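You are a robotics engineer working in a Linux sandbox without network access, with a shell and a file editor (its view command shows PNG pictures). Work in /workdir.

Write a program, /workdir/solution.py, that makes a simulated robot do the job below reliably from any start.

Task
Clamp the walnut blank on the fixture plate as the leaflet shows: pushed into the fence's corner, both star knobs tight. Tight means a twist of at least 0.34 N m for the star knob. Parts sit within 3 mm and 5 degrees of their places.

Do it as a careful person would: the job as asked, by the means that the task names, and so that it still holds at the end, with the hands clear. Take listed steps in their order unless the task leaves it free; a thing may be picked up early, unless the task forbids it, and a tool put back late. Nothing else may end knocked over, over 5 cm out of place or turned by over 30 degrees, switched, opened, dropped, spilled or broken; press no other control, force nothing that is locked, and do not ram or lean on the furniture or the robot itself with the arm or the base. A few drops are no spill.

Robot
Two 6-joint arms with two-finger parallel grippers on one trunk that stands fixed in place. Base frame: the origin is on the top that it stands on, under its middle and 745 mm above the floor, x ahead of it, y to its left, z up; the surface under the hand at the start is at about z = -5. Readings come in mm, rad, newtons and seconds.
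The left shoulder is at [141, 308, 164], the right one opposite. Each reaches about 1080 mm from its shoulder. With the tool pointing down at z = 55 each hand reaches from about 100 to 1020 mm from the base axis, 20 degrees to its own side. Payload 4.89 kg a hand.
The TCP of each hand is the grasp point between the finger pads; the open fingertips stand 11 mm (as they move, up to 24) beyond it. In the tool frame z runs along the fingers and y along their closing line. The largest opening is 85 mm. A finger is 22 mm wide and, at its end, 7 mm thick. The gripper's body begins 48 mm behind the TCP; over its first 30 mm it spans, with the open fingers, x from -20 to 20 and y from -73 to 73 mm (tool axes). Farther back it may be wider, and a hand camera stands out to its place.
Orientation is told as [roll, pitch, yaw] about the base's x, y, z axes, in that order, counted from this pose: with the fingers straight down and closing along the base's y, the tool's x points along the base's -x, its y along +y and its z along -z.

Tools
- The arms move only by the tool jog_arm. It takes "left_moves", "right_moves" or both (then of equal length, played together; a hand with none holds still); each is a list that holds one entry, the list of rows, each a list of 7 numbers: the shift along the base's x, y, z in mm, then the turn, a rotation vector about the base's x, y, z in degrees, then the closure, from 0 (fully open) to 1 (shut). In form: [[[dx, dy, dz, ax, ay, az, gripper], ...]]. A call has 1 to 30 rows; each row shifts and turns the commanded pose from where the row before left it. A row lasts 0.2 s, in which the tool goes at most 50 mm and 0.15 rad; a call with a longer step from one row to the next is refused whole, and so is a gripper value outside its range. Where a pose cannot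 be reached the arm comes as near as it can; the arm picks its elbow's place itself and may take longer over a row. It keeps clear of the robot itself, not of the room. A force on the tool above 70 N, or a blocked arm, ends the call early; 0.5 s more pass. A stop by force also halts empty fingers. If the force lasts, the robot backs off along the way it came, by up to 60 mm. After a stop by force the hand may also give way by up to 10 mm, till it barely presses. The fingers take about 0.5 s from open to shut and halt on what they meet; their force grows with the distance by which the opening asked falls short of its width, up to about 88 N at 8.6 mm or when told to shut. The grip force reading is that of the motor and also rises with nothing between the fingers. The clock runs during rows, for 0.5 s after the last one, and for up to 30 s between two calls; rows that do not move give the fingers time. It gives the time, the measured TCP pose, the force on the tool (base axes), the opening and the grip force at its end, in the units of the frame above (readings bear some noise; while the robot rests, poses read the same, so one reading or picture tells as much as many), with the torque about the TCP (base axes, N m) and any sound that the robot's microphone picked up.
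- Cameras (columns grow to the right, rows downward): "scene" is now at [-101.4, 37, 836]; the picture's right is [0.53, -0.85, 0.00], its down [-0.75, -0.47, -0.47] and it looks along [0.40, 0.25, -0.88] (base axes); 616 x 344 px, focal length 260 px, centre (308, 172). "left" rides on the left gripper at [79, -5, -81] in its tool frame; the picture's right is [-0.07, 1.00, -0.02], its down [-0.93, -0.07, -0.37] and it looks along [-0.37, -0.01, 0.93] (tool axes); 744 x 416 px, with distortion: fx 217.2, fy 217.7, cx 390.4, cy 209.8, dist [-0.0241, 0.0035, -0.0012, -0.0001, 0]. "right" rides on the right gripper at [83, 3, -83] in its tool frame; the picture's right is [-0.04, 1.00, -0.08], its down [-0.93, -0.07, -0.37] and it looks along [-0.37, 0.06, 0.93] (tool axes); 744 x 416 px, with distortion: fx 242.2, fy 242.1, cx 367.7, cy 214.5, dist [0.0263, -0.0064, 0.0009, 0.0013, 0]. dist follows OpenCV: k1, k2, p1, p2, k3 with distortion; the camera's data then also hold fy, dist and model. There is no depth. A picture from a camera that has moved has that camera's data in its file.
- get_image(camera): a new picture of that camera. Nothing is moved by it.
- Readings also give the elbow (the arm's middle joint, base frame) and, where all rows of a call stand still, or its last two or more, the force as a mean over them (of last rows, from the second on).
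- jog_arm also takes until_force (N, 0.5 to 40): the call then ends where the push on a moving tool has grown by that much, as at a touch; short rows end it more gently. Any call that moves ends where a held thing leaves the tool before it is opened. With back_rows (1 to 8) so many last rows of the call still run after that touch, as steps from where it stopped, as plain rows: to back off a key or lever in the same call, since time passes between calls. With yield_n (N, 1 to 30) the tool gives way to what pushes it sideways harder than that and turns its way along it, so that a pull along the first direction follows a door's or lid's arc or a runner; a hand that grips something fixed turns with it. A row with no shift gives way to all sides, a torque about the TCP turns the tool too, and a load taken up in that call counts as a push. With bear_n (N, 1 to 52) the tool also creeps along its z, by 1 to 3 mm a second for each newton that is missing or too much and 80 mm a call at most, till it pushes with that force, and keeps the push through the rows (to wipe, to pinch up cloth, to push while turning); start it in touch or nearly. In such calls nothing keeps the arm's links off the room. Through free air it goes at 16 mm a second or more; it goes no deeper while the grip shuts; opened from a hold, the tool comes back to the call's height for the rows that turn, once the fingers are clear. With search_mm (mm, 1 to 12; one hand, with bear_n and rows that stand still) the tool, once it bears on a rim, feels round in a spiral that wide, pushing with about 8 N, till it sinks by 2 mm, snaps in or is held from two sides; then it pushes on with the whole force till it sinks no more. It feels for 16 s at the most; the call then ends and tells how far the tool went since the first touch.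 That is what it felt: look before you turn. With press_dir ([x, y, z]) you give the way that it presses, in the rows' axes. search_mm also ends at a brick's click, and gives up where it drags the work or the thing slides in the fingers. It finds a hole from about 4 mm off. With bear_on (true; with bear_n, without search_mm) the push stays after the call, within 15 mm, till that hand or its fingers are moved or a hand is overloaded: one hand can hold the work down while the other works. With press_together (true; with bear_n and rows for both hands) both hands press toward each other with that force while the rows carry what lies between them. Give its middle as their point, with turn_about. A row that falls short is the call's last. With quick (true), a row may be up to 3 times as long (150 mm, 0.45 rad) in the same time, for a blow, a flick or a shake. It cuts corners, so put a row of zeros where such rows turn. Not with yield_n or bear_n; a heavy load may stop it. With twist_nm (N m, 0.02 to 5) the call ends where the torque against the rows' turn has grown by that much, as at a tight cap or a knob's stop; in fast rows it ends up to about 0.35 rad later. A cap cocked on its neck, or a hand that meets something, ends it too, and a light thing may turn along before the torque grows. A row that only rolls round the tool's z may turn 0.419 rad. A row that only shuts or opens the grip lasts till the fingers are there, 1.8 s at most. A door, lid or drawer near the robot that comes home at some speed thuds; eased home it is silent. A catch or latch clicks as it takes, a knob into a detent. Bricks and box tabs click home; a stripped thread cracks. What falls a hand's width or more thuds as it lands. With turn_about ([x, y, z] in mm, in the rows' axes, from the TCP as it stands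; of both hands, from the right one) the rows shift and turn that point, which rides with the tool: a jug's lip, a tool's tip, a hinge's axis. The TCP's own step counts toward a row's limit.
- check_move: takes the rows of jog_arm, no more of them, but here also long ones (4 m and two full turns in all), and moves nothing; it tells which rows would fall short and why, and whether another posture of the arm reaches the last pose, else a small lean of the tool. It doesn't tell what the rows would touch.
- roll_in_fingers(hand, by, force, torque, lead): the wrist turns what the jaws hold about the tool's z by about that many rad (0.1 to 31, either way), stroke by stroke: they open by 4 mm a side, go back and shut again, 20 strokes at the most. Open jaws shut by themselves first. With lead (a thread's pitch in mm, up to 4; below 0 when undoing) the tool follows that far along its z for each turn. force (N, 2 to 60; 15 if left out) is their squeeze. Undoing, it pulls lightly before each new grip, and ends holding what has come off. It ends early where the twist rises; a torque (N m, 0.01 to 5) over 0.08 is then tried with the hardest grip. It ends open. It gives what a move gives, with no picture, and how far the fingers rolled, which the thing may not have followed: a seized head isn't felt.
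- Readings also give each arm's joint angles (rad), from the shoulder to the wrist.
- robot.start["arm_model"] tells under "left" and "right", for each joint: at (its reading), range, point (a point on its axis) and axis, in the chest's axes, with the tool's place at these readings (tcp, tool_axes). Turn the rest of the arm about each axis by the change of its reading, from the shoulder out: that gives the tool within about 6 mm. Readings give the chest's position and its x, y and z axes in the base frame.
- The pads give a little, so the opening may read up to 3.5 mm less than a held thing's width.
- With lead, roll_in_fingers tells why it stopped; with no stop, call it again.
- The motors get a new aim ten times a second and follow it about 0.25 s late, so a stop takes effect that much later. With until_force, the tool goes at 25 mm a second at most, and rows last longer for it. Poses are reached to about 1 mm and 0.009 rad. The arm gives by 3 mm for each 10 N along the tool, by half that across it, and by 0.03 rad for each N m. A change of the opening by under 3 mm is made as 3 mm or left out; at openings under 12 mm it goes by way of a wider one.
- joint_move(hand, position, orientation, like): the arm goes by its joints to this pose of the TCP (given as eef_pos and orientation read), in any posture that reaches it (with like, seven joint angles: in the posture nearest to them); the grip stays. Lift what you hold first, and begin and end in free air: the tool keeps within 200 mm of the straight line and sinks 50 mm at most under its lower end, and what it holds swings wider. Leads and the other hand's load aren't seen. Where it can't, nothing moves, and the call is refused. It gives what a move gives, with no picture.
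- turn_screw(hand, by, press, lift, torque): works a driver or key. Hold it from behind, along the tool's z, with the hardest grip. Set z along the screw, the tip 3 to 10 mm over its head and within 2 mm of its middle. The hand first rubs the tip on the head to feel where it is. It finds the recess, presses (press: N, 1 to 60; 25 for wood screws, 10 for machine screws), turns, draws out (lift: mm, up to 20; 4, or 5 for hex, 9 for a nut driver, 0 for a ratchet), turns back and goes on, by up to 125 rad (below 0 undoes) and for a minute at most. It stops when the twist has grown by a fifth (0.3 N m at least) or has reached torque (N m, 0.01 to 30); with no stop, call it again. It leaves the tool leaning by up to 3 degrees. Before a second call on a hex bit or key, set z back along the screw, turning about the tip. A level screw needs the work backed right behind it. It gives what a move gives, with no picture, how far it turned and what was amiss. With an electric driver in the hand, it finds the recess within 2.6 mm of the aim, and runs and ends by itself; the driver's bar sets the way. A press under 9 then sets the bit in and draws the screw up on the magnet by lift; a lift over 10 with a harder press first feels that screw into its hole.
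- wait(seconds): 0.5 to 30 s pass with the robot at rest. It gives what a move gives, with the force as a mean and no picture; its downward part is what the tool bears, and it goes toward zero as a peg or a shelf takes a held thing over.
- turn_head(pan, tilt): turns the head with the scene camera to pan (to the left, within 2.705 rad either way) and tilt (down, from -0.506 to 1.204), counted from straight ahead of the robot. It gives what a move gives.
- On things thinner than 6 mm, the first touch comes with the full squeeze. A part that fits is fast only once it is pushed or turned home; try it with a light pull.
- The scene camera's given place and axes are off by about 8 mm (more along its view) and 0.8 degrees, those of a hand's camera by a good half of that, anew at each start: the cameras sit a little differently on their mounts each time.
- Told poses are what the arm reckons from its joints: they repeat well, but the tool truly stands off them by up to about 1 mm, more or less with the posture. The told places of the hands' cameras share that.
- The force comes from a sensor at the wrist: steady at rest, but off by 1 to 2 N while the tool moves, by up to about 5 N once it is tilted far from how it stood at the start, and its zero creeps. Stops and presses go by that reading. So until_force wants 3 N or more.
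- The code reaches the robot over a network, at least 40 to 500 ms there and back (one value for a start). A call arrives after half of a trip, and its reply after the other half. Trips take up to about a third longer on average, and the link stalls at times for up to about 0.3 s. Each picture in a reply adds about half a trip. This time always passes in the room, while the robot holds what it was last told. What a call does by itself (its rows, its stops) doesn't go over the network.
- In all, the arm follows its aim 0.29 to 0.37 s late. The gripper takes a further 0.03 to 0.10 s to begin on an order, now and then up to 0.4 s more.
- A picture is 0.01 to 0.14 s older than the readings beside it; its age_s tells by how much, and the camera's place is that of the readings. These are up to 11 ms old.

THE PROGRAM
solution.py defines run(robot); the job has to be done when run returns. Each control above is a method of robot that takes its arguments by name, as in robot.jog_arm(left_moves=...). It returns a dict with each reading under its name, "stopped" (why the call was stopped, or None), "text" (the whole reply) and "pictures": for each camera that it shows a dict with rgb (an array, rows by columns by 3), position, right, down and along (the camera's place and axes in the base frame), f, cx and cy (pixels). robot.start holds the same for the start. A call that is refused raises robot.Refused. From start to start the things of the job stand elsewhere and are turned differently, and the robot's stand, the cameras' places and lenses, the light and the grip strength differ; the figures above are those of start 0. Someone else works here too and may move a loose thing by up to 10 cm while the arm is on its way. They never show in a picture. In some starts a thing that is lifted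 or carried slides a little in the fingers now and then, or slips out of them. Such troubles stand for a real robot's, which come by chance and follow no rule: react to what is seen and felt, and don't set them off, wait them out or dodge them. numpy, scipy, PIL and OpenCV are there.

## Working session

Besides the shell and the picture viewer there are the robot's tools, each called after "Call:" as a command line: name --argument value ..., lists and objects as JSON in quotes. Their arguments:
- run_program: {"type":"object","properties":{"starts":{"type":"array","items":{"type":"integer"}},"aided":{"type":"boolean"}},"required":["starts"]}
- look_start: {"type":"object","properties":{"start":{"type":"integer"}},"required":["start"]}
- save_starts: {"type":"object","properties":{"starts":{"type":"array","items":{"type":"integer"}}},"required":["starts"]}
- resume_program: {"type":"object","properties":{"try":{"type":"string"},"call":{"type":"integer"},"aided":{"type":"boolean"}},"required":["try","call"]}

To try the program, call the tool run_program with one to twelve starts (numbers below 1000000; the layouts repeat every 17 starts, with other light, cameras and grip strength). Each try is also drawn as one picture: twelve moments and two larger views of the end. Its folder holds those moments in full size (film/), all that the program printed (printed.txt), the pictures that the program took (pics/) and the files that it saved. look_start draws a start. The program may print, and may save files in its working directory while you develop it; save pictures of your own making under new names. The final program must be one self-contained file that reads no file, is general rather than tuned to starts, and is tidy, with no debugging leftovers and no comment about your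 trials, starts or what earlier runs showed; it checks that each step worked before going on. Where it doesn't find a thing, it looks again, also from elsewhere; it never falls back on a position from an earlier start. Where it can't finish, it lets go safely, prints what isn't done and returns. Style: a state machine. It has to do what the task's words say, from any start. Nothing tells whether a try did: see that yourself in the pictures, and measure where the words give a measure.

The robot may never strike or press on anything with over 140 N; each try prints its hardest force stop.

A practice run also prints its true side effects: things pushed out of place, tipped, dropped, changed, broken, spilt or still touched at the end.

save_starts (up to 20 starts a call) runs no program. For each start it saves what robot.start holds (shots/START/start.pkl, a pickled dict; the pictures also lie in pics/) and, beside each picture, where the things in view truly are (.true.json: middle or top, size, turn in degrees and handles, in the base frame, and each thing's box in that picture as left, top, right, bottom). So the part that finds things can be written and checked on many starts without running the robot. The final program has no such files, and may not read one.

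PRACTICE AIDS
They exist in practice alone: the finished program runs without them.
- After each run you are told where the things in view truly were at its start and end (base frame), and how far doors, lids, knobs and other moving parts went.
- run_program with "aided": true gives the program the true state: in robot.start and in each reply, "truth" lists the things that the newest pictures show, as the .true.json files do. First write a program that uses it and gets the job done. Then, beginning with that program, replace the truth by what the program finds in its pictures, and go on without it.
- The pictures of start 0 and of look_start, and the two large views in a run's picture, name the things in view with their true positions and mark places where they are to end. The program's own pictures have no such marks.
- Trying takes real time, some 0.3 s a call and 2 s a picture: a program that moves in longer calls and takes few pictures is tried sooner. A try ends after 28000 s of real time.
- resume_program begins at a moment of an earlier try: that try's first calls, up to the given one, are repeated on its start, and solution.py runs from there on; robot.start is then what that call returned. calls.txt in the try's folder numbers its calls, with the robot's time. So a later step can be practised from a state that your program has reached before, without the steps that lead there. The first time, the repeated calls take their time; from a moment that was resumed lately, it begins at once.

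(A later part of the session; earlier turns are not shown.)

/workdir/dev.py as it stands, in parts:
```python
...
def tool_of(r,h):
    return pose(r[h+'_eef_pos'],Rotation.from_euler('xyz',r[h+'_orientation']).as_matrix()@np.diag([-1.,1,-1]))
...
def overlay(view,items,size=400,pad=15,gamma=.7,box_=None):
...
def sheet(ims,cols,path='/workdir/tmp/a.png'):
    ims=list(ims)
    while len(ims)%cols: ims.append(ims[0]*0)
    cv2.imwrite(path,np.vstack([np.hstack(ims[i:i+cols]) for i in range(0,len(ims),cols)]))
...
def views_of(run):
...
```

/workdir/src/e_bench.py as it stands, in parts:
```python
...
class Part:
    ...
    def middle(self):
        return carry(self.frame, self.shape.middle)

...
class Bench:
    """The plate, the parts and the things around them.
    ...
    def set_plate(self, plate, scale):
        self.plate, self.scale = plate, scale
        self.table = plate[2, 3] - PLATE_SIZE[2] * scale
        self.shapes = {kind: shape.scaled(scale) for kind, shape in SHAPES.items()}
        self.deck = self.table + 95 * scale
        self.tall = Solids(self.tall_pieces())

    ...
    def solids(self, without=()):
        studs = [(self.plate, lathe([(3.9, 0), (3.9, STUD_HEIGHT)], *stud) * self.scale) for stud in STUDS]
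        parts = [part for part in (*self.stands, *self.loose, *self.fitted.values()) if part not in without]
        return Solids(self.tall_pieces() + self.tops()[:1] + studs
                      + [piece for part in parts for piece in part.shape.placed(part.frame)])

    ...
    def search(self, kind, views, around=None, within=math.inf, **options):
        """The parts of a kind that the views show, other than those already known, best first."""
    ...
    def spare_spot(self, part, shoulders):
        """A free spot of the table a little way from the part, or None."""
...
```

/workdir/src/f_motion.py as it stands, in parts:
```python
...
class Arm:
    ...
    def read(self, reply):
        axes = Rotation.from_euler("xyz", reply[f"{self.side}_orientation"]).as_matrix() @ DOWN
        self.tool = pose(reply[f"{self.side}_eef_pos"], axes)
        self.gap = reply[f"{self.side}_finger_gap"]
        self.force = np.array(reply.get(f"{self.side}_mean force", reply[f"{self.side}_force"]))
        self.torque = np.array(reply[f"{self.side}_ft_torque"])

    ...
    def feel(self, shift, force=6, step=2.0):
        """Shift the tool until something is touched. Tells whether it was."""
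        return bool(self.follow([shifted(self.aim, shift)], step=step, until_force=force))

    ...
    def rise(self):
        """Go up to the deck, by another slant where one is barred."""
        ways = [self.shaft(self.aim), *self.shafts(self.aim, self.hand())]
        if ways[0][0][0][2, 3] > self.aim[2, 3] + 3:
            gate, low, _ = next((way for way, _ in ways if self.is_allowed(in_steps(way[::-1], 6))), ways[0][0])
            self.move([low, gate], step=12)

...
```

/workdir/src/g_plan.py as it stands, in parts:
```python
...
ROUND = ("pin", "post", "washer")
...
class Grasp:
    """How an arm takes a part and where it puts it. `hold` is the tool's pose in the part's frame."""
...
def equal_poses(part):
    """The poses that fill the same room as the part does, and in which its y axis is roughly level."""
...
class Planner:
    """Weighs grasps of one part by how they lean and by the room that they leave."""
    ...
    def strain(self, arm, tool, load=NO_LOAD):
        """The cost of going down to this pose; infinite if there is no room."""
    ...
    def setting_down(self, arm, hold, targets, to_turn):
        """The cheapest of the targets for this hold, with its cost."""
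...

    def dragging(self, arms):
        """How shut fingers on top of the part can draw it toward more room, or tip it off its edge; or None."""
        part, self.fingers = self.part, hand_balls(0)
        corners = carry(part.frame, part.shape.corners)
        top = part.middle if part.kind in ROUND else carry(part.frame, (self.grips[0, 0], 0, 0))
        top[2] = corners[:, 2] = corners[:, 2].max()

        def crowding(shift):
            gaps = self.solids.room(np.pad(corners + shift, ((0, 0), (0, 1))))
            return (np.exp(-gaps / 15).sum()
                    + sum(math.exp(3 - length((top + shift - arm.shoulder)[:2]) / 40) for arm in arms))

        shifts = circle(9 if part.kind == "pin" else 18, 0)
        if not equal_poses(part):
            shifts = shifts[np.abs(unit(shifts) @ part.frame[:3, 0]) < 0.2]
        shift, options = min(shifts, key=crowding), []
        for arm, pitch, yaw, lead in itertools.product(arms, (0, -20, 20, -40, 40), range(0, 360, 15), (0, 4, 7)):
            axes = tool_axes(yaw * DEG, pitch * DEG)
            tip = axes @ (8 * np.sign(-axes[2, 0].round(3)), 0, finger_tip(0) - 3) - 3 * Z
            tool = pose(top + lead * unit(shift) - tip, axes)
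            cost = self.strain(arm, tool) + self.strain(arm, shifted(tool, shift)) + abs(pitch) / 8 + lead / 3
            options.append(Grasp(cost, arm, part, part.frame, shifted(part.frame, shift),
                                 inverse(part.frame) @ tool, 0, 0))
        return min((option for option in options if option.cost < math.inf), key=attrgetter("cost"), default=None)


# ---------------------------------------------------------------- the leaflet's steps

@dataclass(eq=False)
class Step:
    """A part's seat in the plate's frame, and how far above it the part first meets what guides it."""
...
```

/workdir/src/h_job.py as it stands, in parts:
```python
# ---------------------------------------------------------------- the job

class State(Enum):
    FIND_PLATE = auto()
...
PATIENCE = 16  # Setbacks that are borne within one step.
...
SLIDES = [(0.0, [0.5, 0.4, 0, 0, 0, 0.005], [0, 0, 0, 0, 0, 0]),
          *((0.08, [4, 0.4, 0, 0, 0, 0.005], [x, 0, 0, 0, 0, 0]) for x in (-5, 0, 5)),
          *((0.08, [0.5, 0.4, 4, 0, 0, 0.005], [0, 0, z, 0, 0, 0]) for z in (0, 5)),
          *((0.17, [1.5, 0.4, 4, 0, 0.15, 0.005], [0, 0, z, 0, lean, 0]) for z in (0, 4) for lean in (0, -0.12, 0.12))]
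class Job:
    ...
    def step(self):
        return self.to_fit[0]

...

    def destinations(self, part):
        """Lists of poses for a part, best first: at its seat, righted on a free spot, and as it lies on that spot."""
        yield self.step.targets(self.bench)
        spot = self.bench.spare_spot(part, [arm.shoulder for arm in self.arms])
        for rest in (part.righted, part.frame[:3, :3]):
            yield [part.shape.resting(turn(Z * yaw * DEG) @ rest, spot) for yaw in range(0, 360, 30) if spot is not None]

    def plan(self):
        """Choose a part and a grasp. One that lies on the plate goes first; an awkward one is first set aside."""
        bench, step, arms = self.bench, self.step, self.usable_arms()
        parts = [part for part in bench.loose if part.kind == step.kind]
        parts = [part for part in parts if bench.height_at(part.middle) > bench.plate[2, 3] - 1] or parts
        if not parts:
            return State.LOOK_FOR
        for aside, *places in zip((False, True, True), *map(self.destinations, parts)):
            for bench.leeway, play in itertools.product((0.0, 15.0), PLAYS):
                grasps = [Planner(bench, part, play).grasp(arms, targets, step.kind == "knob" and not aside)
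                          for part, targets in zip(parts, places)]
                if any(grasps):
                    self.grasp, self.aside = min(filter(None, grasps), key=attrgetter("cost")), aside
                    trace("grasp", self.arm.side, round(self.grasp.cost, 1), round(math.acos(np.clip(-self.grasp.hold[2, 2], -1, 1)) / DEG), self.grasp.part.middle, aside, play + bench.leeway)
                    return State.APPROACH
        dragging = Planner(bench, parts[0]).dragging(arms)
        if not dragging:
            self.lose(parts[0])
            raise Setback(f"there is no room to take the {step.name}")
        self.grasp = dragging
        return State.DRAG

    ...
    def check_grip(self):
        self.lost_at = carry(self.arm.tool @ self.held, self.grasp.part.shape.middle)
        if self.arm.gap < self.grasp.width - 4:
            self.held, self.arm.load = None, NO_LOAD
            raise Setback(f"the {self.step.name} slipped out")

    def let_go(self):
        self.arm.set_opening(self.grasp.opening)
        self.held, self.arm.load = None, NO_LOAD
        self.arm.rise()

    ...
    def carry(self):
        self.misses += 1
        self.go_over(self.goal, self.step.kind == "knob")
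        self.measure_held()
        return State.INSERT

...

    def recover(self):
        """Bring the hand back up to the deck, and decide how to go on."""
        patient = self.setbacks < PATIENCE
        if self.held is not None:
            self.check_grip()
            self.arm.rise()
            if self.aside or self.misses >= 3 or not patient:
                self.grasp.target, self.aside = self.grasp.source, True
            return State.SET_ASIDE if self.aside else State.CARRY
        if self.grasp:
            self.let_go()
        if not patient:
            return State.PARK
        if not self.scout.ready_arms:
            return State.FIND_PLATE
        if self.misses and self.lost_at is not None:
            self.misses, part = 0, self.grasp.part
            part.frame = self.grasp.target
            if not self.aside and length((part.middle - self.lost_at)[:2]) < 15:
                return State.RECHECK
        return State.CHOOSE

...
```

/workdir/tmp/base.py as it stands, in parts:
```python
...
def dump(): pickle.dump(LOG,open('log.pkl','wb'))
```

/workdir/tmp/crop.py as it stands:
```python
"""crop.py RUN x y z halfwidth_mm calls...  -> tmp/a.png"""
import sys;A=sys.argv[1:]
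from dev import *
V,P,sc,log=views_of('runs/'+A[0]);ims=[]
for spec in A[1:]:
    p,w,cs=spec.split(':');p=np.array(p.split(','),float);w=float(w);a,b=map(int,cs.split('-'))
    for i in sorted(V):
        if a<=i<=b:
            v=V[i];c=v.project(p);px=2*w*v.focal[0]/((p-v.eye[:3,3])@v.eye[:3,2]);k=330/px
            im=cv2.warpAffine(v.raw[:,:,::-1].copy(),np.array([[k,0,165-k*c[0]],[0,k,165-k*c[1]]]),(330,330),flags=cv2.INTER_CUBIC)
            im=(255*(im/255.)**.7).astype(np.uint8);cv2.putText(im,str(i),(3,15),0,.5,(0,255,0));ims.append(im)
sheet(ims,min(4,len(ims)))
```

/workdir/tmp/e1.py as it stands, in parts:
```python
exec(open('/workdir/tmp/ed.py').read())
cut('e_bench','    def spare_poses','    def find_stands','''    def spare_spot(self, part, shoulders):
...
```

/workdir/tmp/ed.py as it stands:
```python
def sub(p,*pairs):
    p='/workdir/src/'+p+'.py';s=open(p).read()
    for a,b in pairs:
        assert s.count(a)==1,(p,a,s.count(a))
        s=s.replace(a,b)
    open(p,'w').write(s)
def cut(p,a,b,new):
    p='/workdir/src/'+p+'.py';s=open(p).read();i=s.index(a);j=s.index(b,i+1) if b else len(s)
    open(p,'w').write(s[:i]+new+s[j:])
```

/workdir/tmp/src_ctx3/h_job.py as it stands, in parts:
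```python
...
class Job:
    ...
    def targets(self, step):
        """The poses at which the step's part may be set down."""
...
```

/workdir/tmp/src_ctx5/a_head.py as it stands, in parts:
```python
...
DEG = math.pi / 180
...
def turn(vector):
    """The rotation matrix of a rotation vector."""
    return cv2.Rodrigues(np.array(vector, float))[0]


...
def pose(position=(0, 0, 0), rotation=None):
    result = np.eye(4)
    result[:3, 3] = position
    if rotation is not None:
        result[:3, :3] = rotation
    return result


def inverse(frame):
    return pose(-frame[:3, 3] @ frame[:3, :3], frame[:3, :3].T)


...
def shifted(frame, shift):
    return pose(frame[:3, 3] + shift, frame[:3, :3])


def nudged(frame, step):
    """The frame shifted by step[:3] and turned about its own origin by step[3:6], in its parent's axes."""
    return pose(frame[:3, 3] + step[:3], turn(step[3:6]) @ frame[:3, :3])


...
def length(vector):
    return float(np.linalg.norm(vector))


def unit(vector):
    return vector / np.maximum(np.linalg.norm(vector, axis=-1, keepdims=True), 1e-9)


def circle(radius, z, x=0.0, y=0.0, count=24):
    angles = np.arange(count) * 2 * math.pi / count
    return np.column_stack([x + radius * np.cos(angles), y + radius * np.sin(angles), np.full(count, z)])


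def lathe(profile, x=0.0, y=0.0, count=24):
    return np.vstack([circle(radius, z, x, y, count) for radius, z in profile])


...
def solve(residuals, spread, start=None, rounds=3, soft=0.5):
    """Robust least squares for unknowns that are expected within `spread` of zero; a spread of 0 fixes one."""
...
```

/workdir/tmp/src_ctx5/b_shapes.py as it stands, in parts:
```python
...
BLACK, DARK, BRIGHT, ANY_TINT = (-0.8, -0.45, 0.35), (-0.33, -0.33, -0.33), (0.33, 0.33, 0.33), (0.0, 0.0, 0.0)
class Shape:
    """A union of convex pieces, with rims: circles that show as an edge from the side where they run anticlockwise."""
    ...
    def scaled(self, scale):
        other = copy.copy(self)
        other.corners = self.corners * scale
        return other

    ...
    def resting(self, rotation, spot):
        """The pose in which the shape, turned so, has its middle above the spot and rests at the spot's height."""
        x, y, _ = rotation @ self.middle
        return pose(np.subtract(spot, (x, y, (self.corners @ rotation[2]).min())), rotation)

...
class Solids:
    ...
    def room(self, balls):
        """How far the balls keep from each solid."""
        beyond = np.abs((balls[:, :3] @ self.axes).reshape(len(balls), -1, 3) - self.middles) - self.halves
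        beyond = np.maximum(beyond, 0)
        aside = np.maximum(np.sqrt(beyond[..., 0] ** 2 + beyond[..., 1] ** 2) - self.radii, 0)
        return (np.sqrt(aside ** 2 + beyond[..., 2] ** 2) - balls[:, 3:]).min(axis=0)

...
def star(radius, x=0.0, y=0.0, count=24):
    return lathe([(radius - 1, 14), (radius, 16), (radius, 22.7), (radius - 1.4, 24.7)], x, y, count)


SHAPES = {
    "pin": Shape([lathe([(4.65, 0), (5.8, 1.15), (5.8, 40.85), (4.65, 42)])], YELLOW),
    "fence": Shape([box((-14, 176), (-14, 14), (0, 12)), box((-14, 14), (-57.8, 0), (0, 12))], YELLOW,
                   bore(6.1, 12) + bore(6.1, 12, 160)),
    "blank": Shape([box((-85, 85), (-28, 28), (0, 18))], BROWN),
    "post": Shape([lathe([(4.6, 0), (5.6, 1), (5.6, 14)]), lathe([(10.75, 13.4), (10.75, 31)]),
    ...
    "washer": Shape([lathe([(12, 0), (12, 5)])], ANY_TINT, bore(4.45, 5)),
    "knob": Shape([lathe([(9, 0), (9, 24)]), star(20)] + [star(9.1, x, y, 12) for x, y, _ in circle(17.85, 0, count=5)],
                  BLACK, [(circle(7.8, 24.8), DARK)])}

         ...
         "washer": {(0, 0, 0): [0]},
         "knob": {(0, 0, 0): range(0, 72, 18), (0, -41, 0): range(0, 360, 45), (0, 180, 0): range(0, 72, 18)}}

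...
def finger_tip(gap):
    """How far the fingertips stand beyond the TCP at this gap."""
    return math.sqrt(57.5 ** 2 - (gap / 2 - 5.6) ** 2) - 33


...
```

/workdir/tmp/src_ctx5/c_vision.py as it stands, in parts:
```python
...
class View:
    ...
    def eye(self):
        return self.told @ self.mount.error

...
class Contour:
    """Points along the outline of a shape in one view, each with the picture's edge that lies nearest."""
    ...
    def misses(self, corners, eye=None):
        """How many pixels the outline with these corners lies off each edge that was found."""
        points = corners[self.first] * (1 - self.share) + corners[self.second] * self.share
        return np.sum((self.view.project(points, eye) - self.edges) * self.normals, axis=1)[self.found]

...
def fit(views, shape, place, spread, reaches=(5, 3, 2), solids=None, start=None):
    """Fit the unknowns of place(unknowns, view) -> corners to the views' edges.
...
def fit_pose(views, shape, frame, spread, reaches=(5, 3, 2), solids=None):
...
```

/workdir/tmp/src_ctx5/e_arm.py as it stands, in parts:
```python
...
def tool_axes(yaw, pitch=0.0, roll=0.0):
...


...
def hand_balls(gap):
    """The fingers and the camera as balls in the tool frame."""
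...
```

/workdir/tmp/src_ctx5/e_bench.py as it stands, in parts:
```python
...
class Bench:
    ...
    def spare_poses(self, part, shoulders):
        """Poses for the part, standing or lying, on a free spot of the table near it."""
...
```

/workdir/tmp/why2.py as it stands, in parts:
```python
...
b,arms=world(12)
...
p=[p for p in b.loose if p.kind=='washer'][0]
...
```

```bash
cd /workdir && cat > tmp/t38.py <<'E'
from dev import *
log=pickle.load(open('runs/025_start38/tap.pkl','rb'))
last=None
for i,(n,k,o) in enumerate(log):
    if 'right_eef_pos' in o:last=o
    if n=='get_image' and (494<=i<=535 or 600<=i<=660 or 930<=i<=990):
        T=o.get('truth');T=T['things'] if isinstance(T,dict) else T
        tool=tool_of(last,'right')
        for t in T:
            if 'knob' in t['name'] and length(np.array(t['centre'])-tool[:3,3])<60:print(i,t['centre'],t.get('tilt'),'in tool',carry(inverse(tool),t['centre']),'tool lean',round(math.acos(-tool[2,2])/DEG,1))
print([t for t in T if 'knob' in t['name']][0])
E
./py tmp/t38.py; grep -E "^\[(50[5-9]|52[2-5]|61[3-6]|629|632|94[5-8]|96[1-4]|97[7-9]|980)\] (held|slid|plate)" runs/025_start38/trace.txt; ./py tmp/crop.py 025_start38 301,298,70:45:509-509 301,298,70:45:525-525 293,186,70:45:616-616 293,186,70:45:632-632 293,186,70:45:948-948 391,-95,14:45:590-597
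```

```text
497 [227.0, -144.0, 14.0] 90 in tool [-1.34  1.89 16.8 ] tool lean 54.8
506 [298.0, 296.0, 97.0] 1 in tool [-0.46  1.88 17.51] tool lean 34.9
509 [299.0, 297.0, 68.0] 1 in tool [-0.16  0.95 17.18] tool lean 34.9
522 [299.0, 295.0, 99.0] 6 in tool [-0.38  1.17 17.41] tool lean 29.3
525 [299.0, 296.0, 69.0] 2 in tool [-1.09  0.96 17.22] tool lean 33.3
604 [389.0, -94.0, 14.0] 90 in tool [-5.16  2.06 20.14] tool lean 54.0
613 [291.0, 184.0, 97.0] 1 in tool [-4.97  1.44 20.09] tool lean 35.0
616 [291.0, 184.0, 68.0] 1 in tool [-4.59  1.72 20.43] tool lean 35.0
629 [291.0, 185.0, 100.0] 7 in tool [-4.64  1.31 20.02] tool lean 29.2
632 [291.0, 185.0, 68.0] 7 in tool [-4.34  1.25 19.73] tool lean 29.2
645 [290.0, 186.0, 98.0] 7 in tool [-4.49  1.4  20.49] tool lean 29.2
648 [291.0, 185.0, 68.0] 7 in tool [-4.65  1.64 19.78] tool lean 29.2
660 [389.0, -95.0, 107.0] 93 in tool [-5.17  0.81 20.23] tool lean 60.0
936 [389.0, -94.0, 14.0] 90 in tool [-1.03  0.81 17.48] tool lean 54.5
945 [291.0, 185.0, 98.0] 1 in tool [-0.05  1.78 17.36] tool lean 35.0
948 [291.0, 185.0, 69.0] 1 in tool [-0.34  1.35 17.44] tool lean 35.0
961 [291.0, 185.0, 98.0] 4 in tool [ 0.14  0.89 17.61] tool lean 35.0
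964 [290.0, 185.0, 69.0] 4 in tool [-0.23  1.09 17.68] tool lean 34.7
977 [292.0, 184.0, 97.0] 3 in tool [ 0.16  1.58 17.36] tool lean 35.1
980 [291.0, 184.0, 68.0] 4 in tool [-0.    1.76 18.12] tool lean 34.7
{'name': 'star knob', 'centre': [301.0, 298.0, 58.0], 'size': [48.0, 49.0, 23.0], 'yaw': 33.0, 'tilt': 0, 'foot_top_z': [47.0, 70.0], 'handles': [[299.0, 297.0, 64.0]]}
[506] held 0.6 [-0.4   0.01  0.    0.    0.    0.02]
[506] slid 0.6 [-0.4   0.01  0.    0.    0.    0.02]
[509] held 0.45 [ 0.65 -0.01  0.    0.    0.   -0.03]
[509] slid 0.75 [-0.13 -0.11 -0.62  0.   -5.32  0.1 ]
[509] plate 0.99 [ 0.41  0.   -0.01  0.    0.    0.02]
[522] held 0.59 [ 0.11 -0.1   0.    0.    0.   -0.07]
[522] slid 0.83 [ 0.03 -0.01  1.12  0.    3.4  -0.05]
[525] held 0.69 [-0.21  0.07  0.    0.    0.   -0.12]
[525] slid 0.69 [-0.21  0.07  0.    0.    0.   -0.12]
[525] plate 0.99 [ 0.32 -0.14  0.15  0.    0.    0.02]
[613] held 0.87 [-0.54 -0.19  0.    0.    0.    0.1 ]
[613] slid 0.87 [-0.54 -0.19  0.    0.    0.    0.1 ]
[616] held 0.51 [ 0.92  0.05  0.    0.    0.   -0.1 ]
[616] slid 0.66 [ 0.57  0.09 -0.16  0.   -5.8  -0.09]
[616] plate 0.99 [ 0.12  0.02  0.25  0.   -0.    0.03]
[629] held 0.6 [-0.22  0.02  0.    0.    0.   -0.09]
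[629] slid 0.6 [-0.22  0.02  0.    0.    0.   -0.09]
[632] held 0.54 [ 0.41 -0.04  0.    0.    0.   -0.05]
[632] slid 0.54 [ 0.41 -0.04  0.    0.    0.   -0.05]
[632] plate 0.99 [ 0.41 -0.23  0.23 -0.    0.    0.02]
[945] held 0.78 [-0.6   0.43  0.    0.    0.    0.12]
[945] slid 0.92 [-0.18  0.31  0.    0.    0.    0.15]
[948] held 0.6 [ 0.4  -0.25  0.    0.    0.   -0.06]
[948] slid 0.6 [ 0.4  -0.25  0.    0.    0.   -0.06]
[948] plate 0.98 [0.08 0.02 0.32 0.   0.   0.01]
[961] held 0.73 [-0.16 -0.09  0.    0.    0.    0.02]
[961] slid 0.73 [-0.16 -0.09  0.    0.    0.    0.02]
[964] held 0.7 [-0.15  0.03  0.    0.    0.    0.04]
[964] slid 0.7 [-0.15  0.03  0.    0.    0.    0.04]
[964] plate 0.99 [ 0.16  0.08  0.28 -0.    0.    0.  ]
[977] held 0.78 [-0.18  0.01  0.    0.    0.    0.04]
[977] slid 0.78 [-0.18  0.01  0.    0.    0.    0.04]
[980] held 0.76 [0.6  0.16 0.   0.   0.   0.04]
[980] slid 0.76 [0.6  0.16 0.   0.   0.   0.04]
[980] plate 0.99 [ 0.08 -0.17 -0.21  0.    0.   -0.01]
```

View /workdir/tmp/a.png

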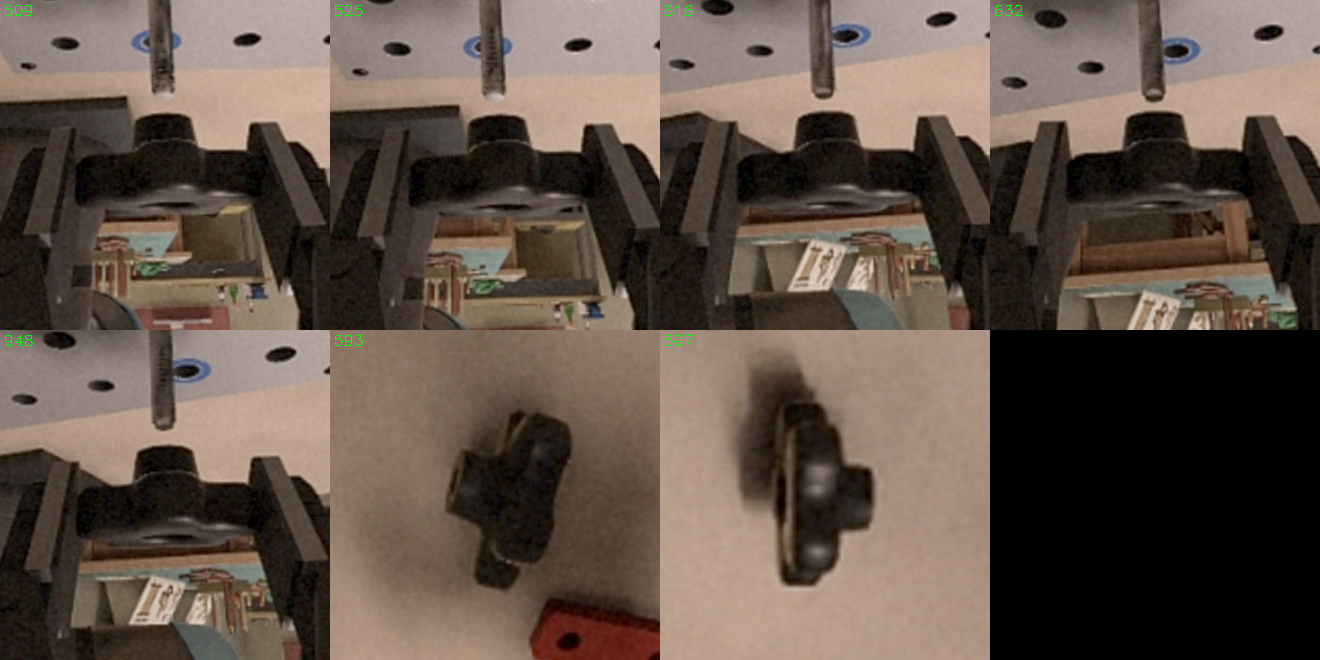

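```bash
cd /workdir && cat > tmp/kfit.py <<'E'
from dev import *
sets=[]
def truth(log,i,near):
    T=log[i][2].get('truth');T=T['things'] if isinstance(T,dict) else T
    return min((t for t in T if 'knob' in t['name']),key=lambda t:length(np.array(t['centre'])-near))
for run,groups in (('025_start38',[((470,486),(228,-144,14),-90),((585,597),(390,-95,14),-90),((912,925),(390,-95,14),-90),((163,175),(341,-47,3),180)]),('025_start49',[((225,238),(357,-147,14),-90),((183,195),(301,-126,3),180)]),('025_start42',[((122,134),(391,-138,5),180)])):
    V,P,sc,log=views_of('runs/'+run);b=Bench();b.set_plate(P,sc);sh=b.shapes['knob']
    for (a,e),c,tilt in groups:
        vs=[V[i] for i in sorted(V) if a<=i<=e][-3:]
        f,s=max((fit_pose(vs,sh,sh.resting(turn(Z*y*DEG)@turn(Y*tilt*DEG),(*c[:2],b.table)),[5,5,0,0,0,.2],(8,5,3,2)) for y in range(0,360,12)),key=itemgetter(1))
        print(run,a,len(vs),s);sets.append((vs,sc,f,0))
    if run.endswith('38'):
        for i in (509,616,948):
            c=np.array(truth(log,i,V[i].tool[:3,3])['centre'])
            f,s=max((fit_pose([V[i]],sh,pose(c-(0,0,11.5),turn(Z*y*DEG)),[2,2,2,0,0,.1],(8,5,3,2)) for y in range(0,72,6)),key=itemgetter(1))
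            print(i,s);sets.append(([V[i]],sc,f,1))
for vs,*_ in sets:
    for v in vs:v.__dict__.pop('logs',None)
pickle.dump(sets,open('tmp/ksets.pkl','wb'))
sheet([overlay(vs[k],[(SHAPES['knob'],carry(f,SHAPES['knob'].corners*sc))],440,8,.55) for (vs,sc,f,_),k in ((sets[0],0),(sets[0],1),(sets[1],2),(sets[2],0),(sets[4],0),(sets[6],0))],3)
E
./py tmp/kfit.py
```

```text
025_start38 470 3 0.7665198237885462
025_start38 585 3 0.8125
025_start38 912 3 0.734
025_start38 163 3 0.8886075949367088
509 0.6496815286624203
616 0.7012987012987013
948 0.6797385620915033
025_start49 225 3 0.8119834710743802
025_start49 183 3 0.9154334038054969
025_start42 122 3 0.8823529411764706
```

View /workdir/tmp/a.png

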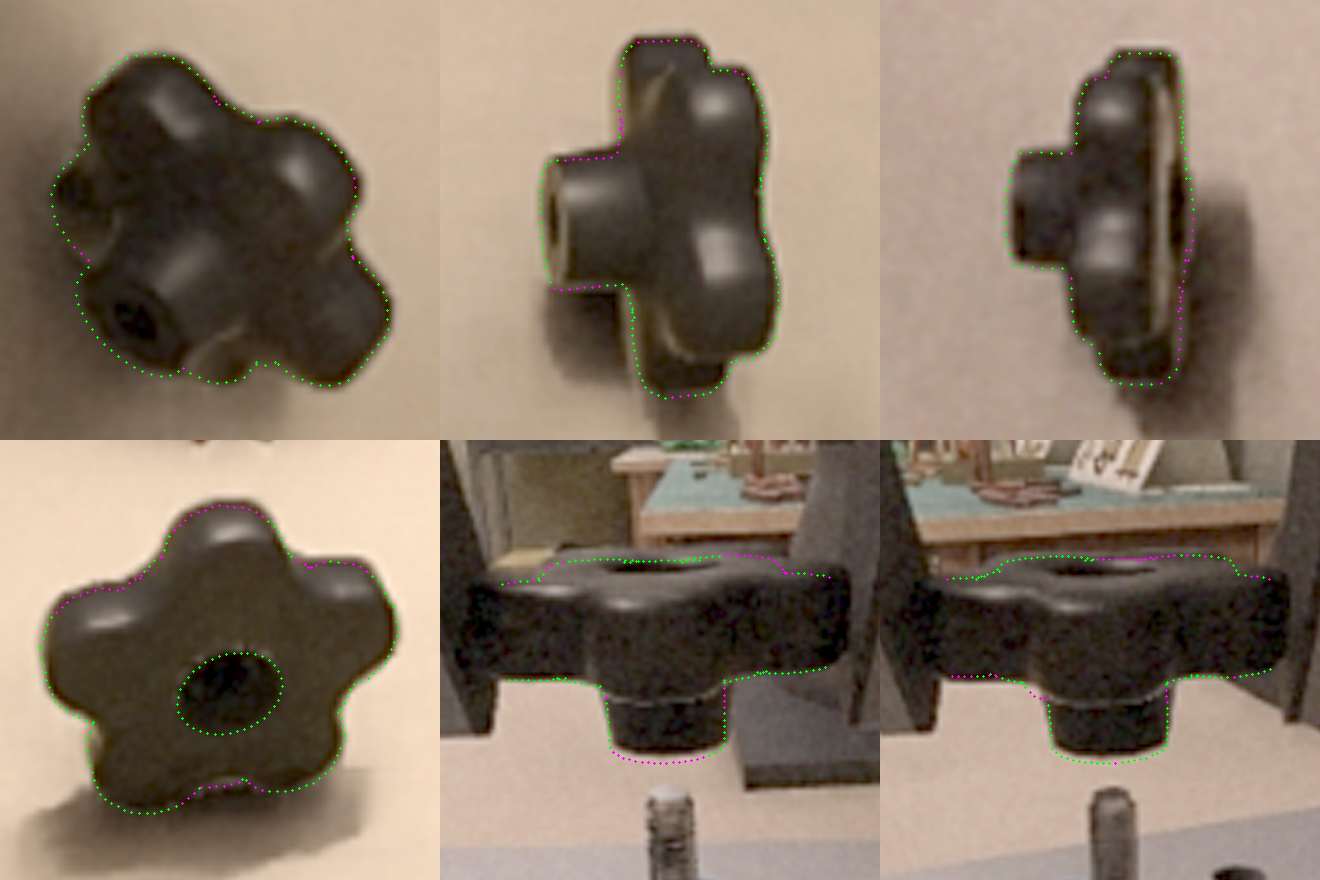

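```bash
cd /workdir && cat > tmp/kfit2.py <<'E'
from dev import *
sets=pickle.load(open('tmp/ksets.pkl','rb'))
for run,ids,c in (('025_start38',(96,99),(139.5,183)),('025_start38',(140,143),(329,61.6)),('025_start49',(115,118),(-27.5,123.4)),('025_start42',(140,143),(207,-122))):
    V,P,sc,log=views_of('runs/'+run);b=Bench();b.set_plate(P,sc);sh=b.shapes['knob'];vs=[V[i] for i in ids]
    f,s=max((fit_pose(vs,sh,sh.resting(turn(Z*y*DEG),(*c,b.table)),[5,5,0,0,0,.2],(8,5,3,2)) for y in range(0,72,12)),key=itemgetter(1));sets.append((vs,sc,f,0));print(s)
P0=np.array([8.8,10.5,12.6,25,17.85,9.1,20,1,1.4,1.5,2,7.8]);N=len(P0)
def make(p):
    r0,r1,z0,z3,R,r,core,c0,c1,h0,h1,rim=p
    st=lambda q,x=0,y=0,n=24:lathe([(q-c0,z0),(q,z0+h0),(q,z3-h1),(q-c1,z3)],x,y,n)
    return Shape([lathe([(r0,0),(r1,13)]),st(core)]+[st(r,x,y,12) for x,y,_ in circle(R,0,count=5)],BLACK,[(circle(rim,z3+.1),DARK)])
spread=np.r_[[1,1,1,.5,1,1,1,.5,.5,.5,.5,.5],*[[1,1,2 if h else .4,.02,.02,.03] for *_,h in sets]];v=np.zeros(len(spread))
for reach in (5,4,3,2,2):
    sh=make(P0+v[:N]);C=[(k,Contour(w,sh,carry(nudged(f,v[N+6*k:N+6*k+6]),sh.corners*sc),reach)) for k,(vs,sc,f,_) in enumerate(sets) for w in vs]
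    print(np.array([np.concatenate([c.hits for j,c in C if j==k]).mean() for k in range(len(sets))]))
    def res(t):
        co=make(P0+t[:N]).corners
        return np.concatenate([c.misses(carry(nudged(sets[k][2],t[N+6*k:N+6*k+6]),co*sets[k][1])) for k,c in C])
    v=solve(res,spread,v,rounds=2);print('  ',P0+v[:N])
print(v[N:].reshape(-1,6)*(1,1,1,57,57,57))
E
./py tmp/kfit2.py
```

```text
0.8120437956204379
0.7164179104477612
0.7686375321336761
0.8149779735682819
[0.77 0.76 0.88 0.95 0.37 0.65 0.6  0.82 0.98 0.93 0.84 0.7  0.81 0.82]
   [ 8.7  10.89 12.83 24.6  17.89  9.04 19.94  1.45  1.26  1.83  1.64  7.63]
[0.9  0.83 0.91 0.96 0.77 0.77 0.83 0.88 0.97 0.94 0.9  0.83 0.9  0.9 ]
   [ 8.7  10.9  12.79 24.59 17.89  9.05 19.93  1.59  1.32  1.83  1.57  7.61]
[0.91 0.84 0.92 0.96 0.79 0.78 0.82 0.91 0.97 0.95 0.91 0.84 0.92 0.9 ]
   [ 8.7  10.91 12.78 24.6  17.9   9.04 19.93  1.6   1.37  1.85  1.47  7.61]
[0.93 0.84 0.92 0.96 0.85 0.76 0.83 0.91 0.97 0.94 0.92 0.85 0.92 0.9 ]
   [ 8.69 10.93 12.76 24.62 17.89  9.03 19.91  1.61  1.43  1.87  1.41  7.63]
[0.92 0.84 0.93 0.96 0.85 0.78 0.84 0.92 0.97 0.94 0.92 0.83 0.92 0.9 ]
   [ 8.69 10.92 12.76 24.62 17.88  9.04 19.9   1.6   1.46  1.85  1.38  7.62]
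[[ 0.   -0.07  1.09 -0.28  0.03 -0.18]
 [ 0.1   0.15  0.42  0.52 -0.25  0.34]
 [ 0.03  0.22  0.75 -0.11 -0.04 -0.34]
 [ 0.07 -0.19  0.38  0.6   0.19  0.01]
 [-0.14  0.31  0.47  0.21 -1.75 -0.66]
 [ 0.48 -0.17  0.53 -0.38 -0.91 -0.11]
 [ 0.05  0.19  0.41  0.25 -1.32  0.96]
 [-0.07  0.04  0.63  0.07  0.13 -0.51]
 [ 0.05  0.2   0.31 -0.23 -0.04  0.1 ]
 [ 0.04  0.11  0.5   0.11  0.47  0.04]
 [-0.13  0.37 -0.09  0.48  0.34  0.38]
 [-0.41 -0.25 -0.11 -1.13 -0.45  0.55]
 [ 0.5  -0.12  0.15 -0.29 -0.86 -0.44]
 [ 0.5  -0.08 -0.11 -0.22 -0.14 -0.55]]
```

```bash
cd /workdir && cat > tmp/e2.py <<'E'
exec(open('/workdir/tmp/ed.py').read())
sub('b_shapes',("lathe([(radius - 1, 14), (radius, 16), (radius, 22.7), (radius - 1.4, 24.7)]","lathe([(radius - 1.6, 12.8), (radius, 14.6), (radius, 23.2), (radius - 1.4, 24.7)]"),
('''Shape([lathe([(9, 0), (9, 24)]), star(20)] + [star(9.1, x, y, 12) for x, y, _ in circle(17.85, 0, count=5)],
                  BLACK, [(circle(7.8, 24.8), DARK)])}''','''Shape([lathe([(8.7, 0), (11, 14)]), star(20)]
                  + [star(9.05, x, y, 12) for x, y, _ in circle(17.9, 0, count=5)],
                  BLACK, [(circle(7.6, 24.8), DARK)])}'''),
('''(0, -41, 0): range(0, 360, 45), (0, 180, 0): range(0, 72, 18)}}''','''(0, -42, 0): range(0, 360, 45),
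                  (0, -90, 0): range(90, 450, 20), (0, 180, 0): range(0, 72, 18)}}'''))
E
cat > tmp/kheld.py <<'E'
from dev import *
sets=pickle.load(open('tmp/ksets.pkl','rb'))
for vs,sc,f,h in sets:
    if not h:continue
    view=vs[0];shape=SHAPES['knob'].scaled(sc);f=fit_pose(vs,shape,f,[1,1,1,0,0,.02])[0]
    for lean in (0,.1,-.1):
        pads=pose((0,0,finger_tip(view.gap)-6));corners=carry(pose((0,0,0),turn(Y*lean))@inverse(pads)@inverse(view.tool)@f,shape.corners);R=[]
        for doubt,spread,start in SLIDES:
            slide,support=fit([view],shape,lambda t,_:carry(view.tool@nudged(pads,t),corners),spread,(8,5,3,2,2) if doubt else (3,2),start=np.array(start,float))
            R.append((support-doubt-.3*abs(slide[4]),support,slide*(1,1,1,57,57,57)))
        print(lean,round(R[0][0],2),*max(R,key=itemgetter(0))[1:],'|',*max(R,key=itemgetter(1))[1:])
E
cat > tmp/kfind.py <<'E'
from dev import *
for run,a,e,c in (('025_start42',203,240,(191,-84,15)),('025_start42',369,400,(447,-147,18)),('025_start38',199,235,(227,-144,14)),('025_start49',291,325,(305,-134,13))):
    V,P,sc,log=views_of('runs/'+run);b=Bench();b.set_plate(P,sc);c=np.array(c,float);ids=[i for i in sorted(V) if a<=i<=e]
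    for i in ids[:4]:print(run,i,[('%s %.2f %d'%(p.middle.round(),p.merit,math.acos(np.clip(p.frame[2,2],-1,1))/DEG)) for p in b.search('knob',[V[i]],c,60,least=.25)])
    print('  =>',[('%s %.2f %d'%(p.middle.round(),p.merit,math.acos(np.clip(p.frame[2,2],-1,1))/DEG)) for p in b.search('knob',[V[i] for i in ids[1:4]],c,60,least=.25,may_lean=True)])
E
./py tmp/kheld.py; python3 tmp/e2.py; echo; ./py tmp/kheld.py; ./py tmp/kfind.py
```

```text
0 0.66 0.6644736842105263 [-0.03  0.04  0.    0.    0.   -0.06] | 0.7435897435897436 [-2.54  0.13  2.92  0.   -0.59 -0.01]
0.1 0.59 0.5930232558139535 [ 0.79 -0.19  0.    0.    0.   -0.31] | 0.7581699346405228 [-2.12  0.11  2.43  0.   -6.2  -0.02]
-0.1 0.54 0.7828947368421053 [ 2.5  -0.43 -4.16  0.    0.24  0.12] | 0.7828947368421053 [ 2.5  -0.43 -4.16  0.    0.24  0.12]
0 0.71 0.7142857142857143 [ 0.01 -0.    0.    0.    0.    0.03] | 0.7142857142857143 [ 0.01 -0.    0.    0.    0.    0.03]
0.1 0.31 0.7654867256637168 [-2.56  0.02  0.    0.    0.   -0.64] | 0.7654867256637168 [-2.56  0.02  0.    0.    0.   -0.64]
-0.1 0.45 0.7124183006535948 [ 0.14 -0.03 -0.18  0.    5.52  0.01] | 0.7124183006535948 [ 0.14 -0.01 -0.18  0.    5.53 -0.01]
0 0.69 0.6948051948051948 [ 0.01  0.04  0.    0.    0.   -0.04] | 0.7012987012987013 [ 0.02  0.05  0.    0.    0.   -0.03]
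0.1 0.24 0.7035398230088495 [-9.5   0.03  0.    0.    0.   -0.55] | 0.7035398230088495 [-9.5   0.03  0.    0.    0.   -0.55]
-0.1 0.5 0.5 [-0.51  0.17  0.    0.    0.   -0.14] | 0.6666666666666666 [-1.01 -0.02  1.14  0.    5.49  0.02]

0 0.66 0.6575342465753424 [-0.03 -0.02  0.    0.    0.   -0.09] | 0.7948717948717948 [ 0.01 -0.09 -0.07  0.    2.1  -0.06]
0.1 0.56 0.7947019867549668 [ 0.03 -0.1  -0.1   0.   -3.61 -0.09] | 0.7947019867549668 [ 0.03 -0.1  -0.1   0.   -3.61 -0.09]
-0.1 0.62 0.815068493150685 [ 3.09 -0.29 -4.41  0.    2.28 -0.07] | 0.815068493150685 [ 3.09 -0.29 -4.41  0.    2.29 -0.08]
0 0.69 0.6907894736842105 [ 0.03 -0.03  0.    0.    0.    0.06] | 0.7515923566878981 [ 2.09 -0.08 -2.31  0.    1.84  0.01]
0.1 0.56 0.8371040723981901 [-0.31 -0.03 -1.87  0.    0.   -0.7 ] | 0.8371040723981901 [-0.31 -0.03 -1.87  0.    0.   -0.7 ]
-0.1 0.44 0.7515923566878981 [ 2.08 -0.07 -2.29  0.    7.52  0.01] | 0.7515923566878981 [ 2.08 -0.07 -2.29  0.    7.52  0.01]
0 0.79 0.7866666666666666 [-0.05 -0.02  0.    0.    0.   -0.22] | 0.7866666666666666 [-0.05 -0.02  0.    0.    0.   -0.22]
0.1 0.53 0.6787330316742082 [-9.39  0.21  0.    0.    0.   -0.5 ] | 0.7828947368421053 [ 0.24  0.   -0.58  0.   -4.06 -0.18]
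-0.1 0.44 0.7843137254901961 [ 0.2   0.01 -0.51  0.    7.22 -0.15] | 0.7843137254901961 [ 0.2   0.01 -0.51  0.    7.22 -0.15]
025_start42 209 ['[191. -85.  17.] 0.75 90']
025_start42 213 ['[190. -85.  17.] 0.82 90']
025_start42 217 ['[190. -85.  17.] 0.76 90']
025_start42 223 ['[191. -85.  17.] 0.66 90']
  => ['[190. -85.  17.] 0.78 90']
025_start42 375 ['[ 448. -147.   17.] 0.71 90']
025_start42 379 ['[ 449. -148.   17.] 0.39 90']
025_start42 383 ['[ 447. -148.   17.] 0.70 90']
025_start42 389 ['[ 448. -148.   17.] 0.71 90']
  => ['[ 447. -147.   17.] 0.72 90']
025_start38 205 ['[ 229. -143.   15.] 0.67 90']
025_start38 209 ['[ 229. -144.   15.] 0.80 90']
025_start38 213 ['[ 228. -143.   15.] 0.75 90']
025_start38 217 ['[ 236. -142.   15.] 0.32 90']
  => ['[ 229. -144.   15.] 0.78 90']
025_start49 295 ['[ 306. -133.   16.] 0.73 90']
025_start49 301 ['[ 306. -134.   16.] 0.71 90']
025_start49 307 ['[ 306. -133.   16.] 0.69 90']
025_start49 311 ['[ 306. -133.   16.] 0.71 90']
  => ['[ 306. -134.   16.] 0.74 90']
```

```bash
cd /workdir && cat >> tmp/why2.py <<'E'
for x in (540,555):
  p.frame=pose((x,365,b.table));P=Planner(b,p);P.fingers=hand_balls(0)
  corners=carry(p.frame,p.shape.corners);corners[:,2]=corners[:,2].max()
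  S=circle(18,0);c=[np.exp(-P.solids.room(np.pad(corners+s,((0,0),(0,1))))/15).sum() for s in S];print(np.array(c),S[np.argmin(c)])
  top=p.middle;top[2]=corners[0,2]
  for pitch in (0,-20,20,-40,40):
    r=[]
    for yaw in range(0,360,15):
        axes=tool_axes(yaw*DEG,pitch*DEG);tip=axes@(8*np.sign(-axes[2,0].round(3)),0,finger_tip(0)-3)-3*Z
        r.append(P.strain(arms[0],pose(top-tip,axes)))
    print(pitch,min(r))
E
./py tmp/why2.py | tail -16
```

```text
8.740742003947334
553 24.2095522287287 None
555 None None
540 7.28418703872206 None
[1.63 1.67 1.76 1.91 1.92 2.06 2.29 2.21 2.15 2.13 2.14 2.18 2.24 2.33 2.42 2.51 2.56 2.47 2.2  2.08 1.93 1.78 1.68 1.64] [18.  0.  0.]
0 inf
-20 4.9581450824460225
20 4.939365722409841
-40 4.971685859499497
40 4.820417711640433
[1.24 1.26 1.29 1.35 1.44 1.58 1.77 1.86 2.03 2.25 2.36 2.38 2.42 2.45 2.36 2.17 2.06 1.84 1.64 1.49 1.38 1.31 1.27 1.25] [18.  0.  0.]
0 inf
-20 inf
20 inf
-40 9.288544071785225
40 9.22322824822925
```

```bash
cd /workdir && cat > tmp/e3.py <<'E'
exec(open('/workdir/tmp/ed.py').read())
cut('g_plan','    def dragging','\n\n# ------','''    def dragging(self, arms):
        """How shut fingers on top of the part can draw it toward more room, or tip it off its edge; or None."""
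        part, self.fingers = self.part, hand_balls(0)
        corners = carry(part.frame, part.shape.corners)
        top = part.middle if part.kind in ROUND else carry(part.frame, (self.grips[0, 0], 0, 0))
        top[2] = corners[:, 2].max()
        corners[:, 2] = (corners[:, 2] + top[2]) / 2

        def crowding(shift):
            gaps = self.solids.room(np.pad(corners + shift, ((0, 0), (0, 1))))
            return ((np.exp(-gaps / 15) + 2 * np.exp(-gaps / 2)).sum()
                    + sum(math.exp(3 - length((top + shift - arm.shoulder)[:2]) / 40) for arm in arms))

        def option(shift, arm, pitch, yaw, lead):
            axes = tool_axes(yaw * DEG, pitch * DEG)
            tip = axes @ (8 * np.sign(-axes[2, 0].round(3)), 0, finger_tip(0) - 3) - 3 * Z
            tool = pose(top + lead * unit(shift) - tip, axes)
            cost = self.strain(arm, tool) + self.strain(arm, shifted(tool, shift)) + abs(pitch) / 8 + lead / 3
            return Grasp(cost, arm, part, part.frame, shifted(part.frame, shift), inverse(part.frame) @ tool, 0, 0)

        shifts = circle(9 if part.kind == "pin" else 18, 0)
        if not equal_poses(part):
            shifts = shifts[np.abs(unit(shifts) @ part.frame[:3, 0]) < 0.2]
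        for shift in sorted(shifts, key=crowding)[:6]:
            choices = itertools.product(arms, (0, -20, 20, -40, 40), range(0, 360, 15), (0, 4, 7))
            best = min((option(shift, *choice) for choice in choices), key=attrgetter("cost"))
            if best.cost < math.inf:
                return best
        return None
''')
cut('h_job','    def destinations','    def plan(self)','''    def spare_poses(self, part, rest):
        """Poses in which the part rests so on a free spot of the table."""
        spot = self.bench.spare_spot(part, [arm.shoulder for arm in self.arms])
        return [] if spot is None else [part.shape.resting(turn(Z * k * 30 * DEG) @ rest, spot) for k in range(12)]

    def destinations(self, part):
        """Lists of poses for a part, best first: at its seat, set aside and righted, set aside as it lies."""
        yield self.step.targets(self.bench)
        yield self.spare_poses(part, part.righted)
        yield self.spare_poses(part, part.frame[:3, :3])

''')
cut('h_job','    def recover(self):','        if self.grasp:\n            self.let_go()','''    def recover_load(self):
        """Try again with the held part; after several misses, stand it on the table or put it back where it lay."""
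        grasp, arm = self.grasp, self.arm
        self.check_grip()
        if self.setbacks > PATIENCE + 2:
            arm.feel(Z * (self.bench.table - arm.aim[2, 3]), force=4)
            self.let_go()
            return State.PARK
        arm.rise()
        if self.aside:
            grasp.target = grasp.source
        elif self.misses >= 3 or self.setbacks >= PATIENCE:
            standing = self.spare_poses(grasp.part, np.eye(3))
            _, target = Planner(self.bench, grasp.part).setting_down(arm, grasp.hold, standing, False)
            grasp.target, self.aside = grasp.source if target is None else target, True
        return State.SET_ASIDE if self.aside else State.CARRY

    def recover(self):
        """Bring the hand back up to the deck, and decide how to go on."""
        if self.held is not None:
            return self.recover_load()
''')
sub('h_job',('        if not patient:\n','        if self.setbacks >= PATIENCE:\n'))
E
python3 tmp/e3.py; sed -i '/^for x in (540,555)/,$d' tmp/why2.py; time ./py tmp/why2.py | tail -3; sed -n '/def recover_load/,$p' src/h_job.py
```

```text
553 24.2095522287287 (np.float64(13.479885961290865), array([-4.66, 17.39,  0.  ]))
555 None (np.float64(14.159203389718511), array([-9.  , 15.59,  0.  ]))
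540 7.28418703872206 (np.float64(11.171763589087838), array([ 4.66, 17.39,  0.  ]))
    def recover_load(self):
        """Try again with the held part; after several misses, stand it on the table or put it back where it lay."""
        grasp, arm = self.grasp, self.arm
        self.check_grip()
        if self.setbacks > PATIENCE + 2:
            arm.feel(Z * (self.bench.table - arm.aim[2, 3]), force=4)
            self.let_go()
            return State.PARK
        arm.rise()
        if self.aside:
            grasp.target = grasp.source
        elif self.misses >= 3 or self.setbacks >= PATIENCE:
            standing = self.spare_poses(grasp.part, np.eye(3))
            _, target = Planner(self.bench, grasp.part).setting_down(arm, grasp.hold, standing, False)
            grasp.target, self.aside = grasp.source if target is None else target, True
        return State.SET_ASIDE if self.aside else State.CARRY

    def recover(self):
        """Bring the hand back up to the deck, and decide how to go on."""
        if self.held is not None:
            return self.recover_load()
        if self.grasp:
            self.let_go()
        if self.setbacks >= PATIENCE:
            return State.PARK
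        if not self.scout.ready_arms:
            return State.FIND_PLATE
        if self.misses and self.lost_at is not None:
            self.misses, part = 0, self.grasp.part
            part.frame = self.grasp.target
            if not self.aside and length((part.middle - self.lost_at)[:2]) < 15:
                return State.RECHECK
        return State.CHOOSE

    def park(self):
        for arm in self.arms:
            arm.rise()
        if self.bench.plate is not None:
            work = np.array([[*self.bench.plate[:3, 3], 170]])
            for arm in self.arms:
                if room_between(arm.balls()[HAND], work) < 0:
                    arm.make_way(work, work)
        return State.DONE


def run(robot):
    Job(robot).run()
real	0m5.613s
user	0m5.586s
sys	0m0.028s
```

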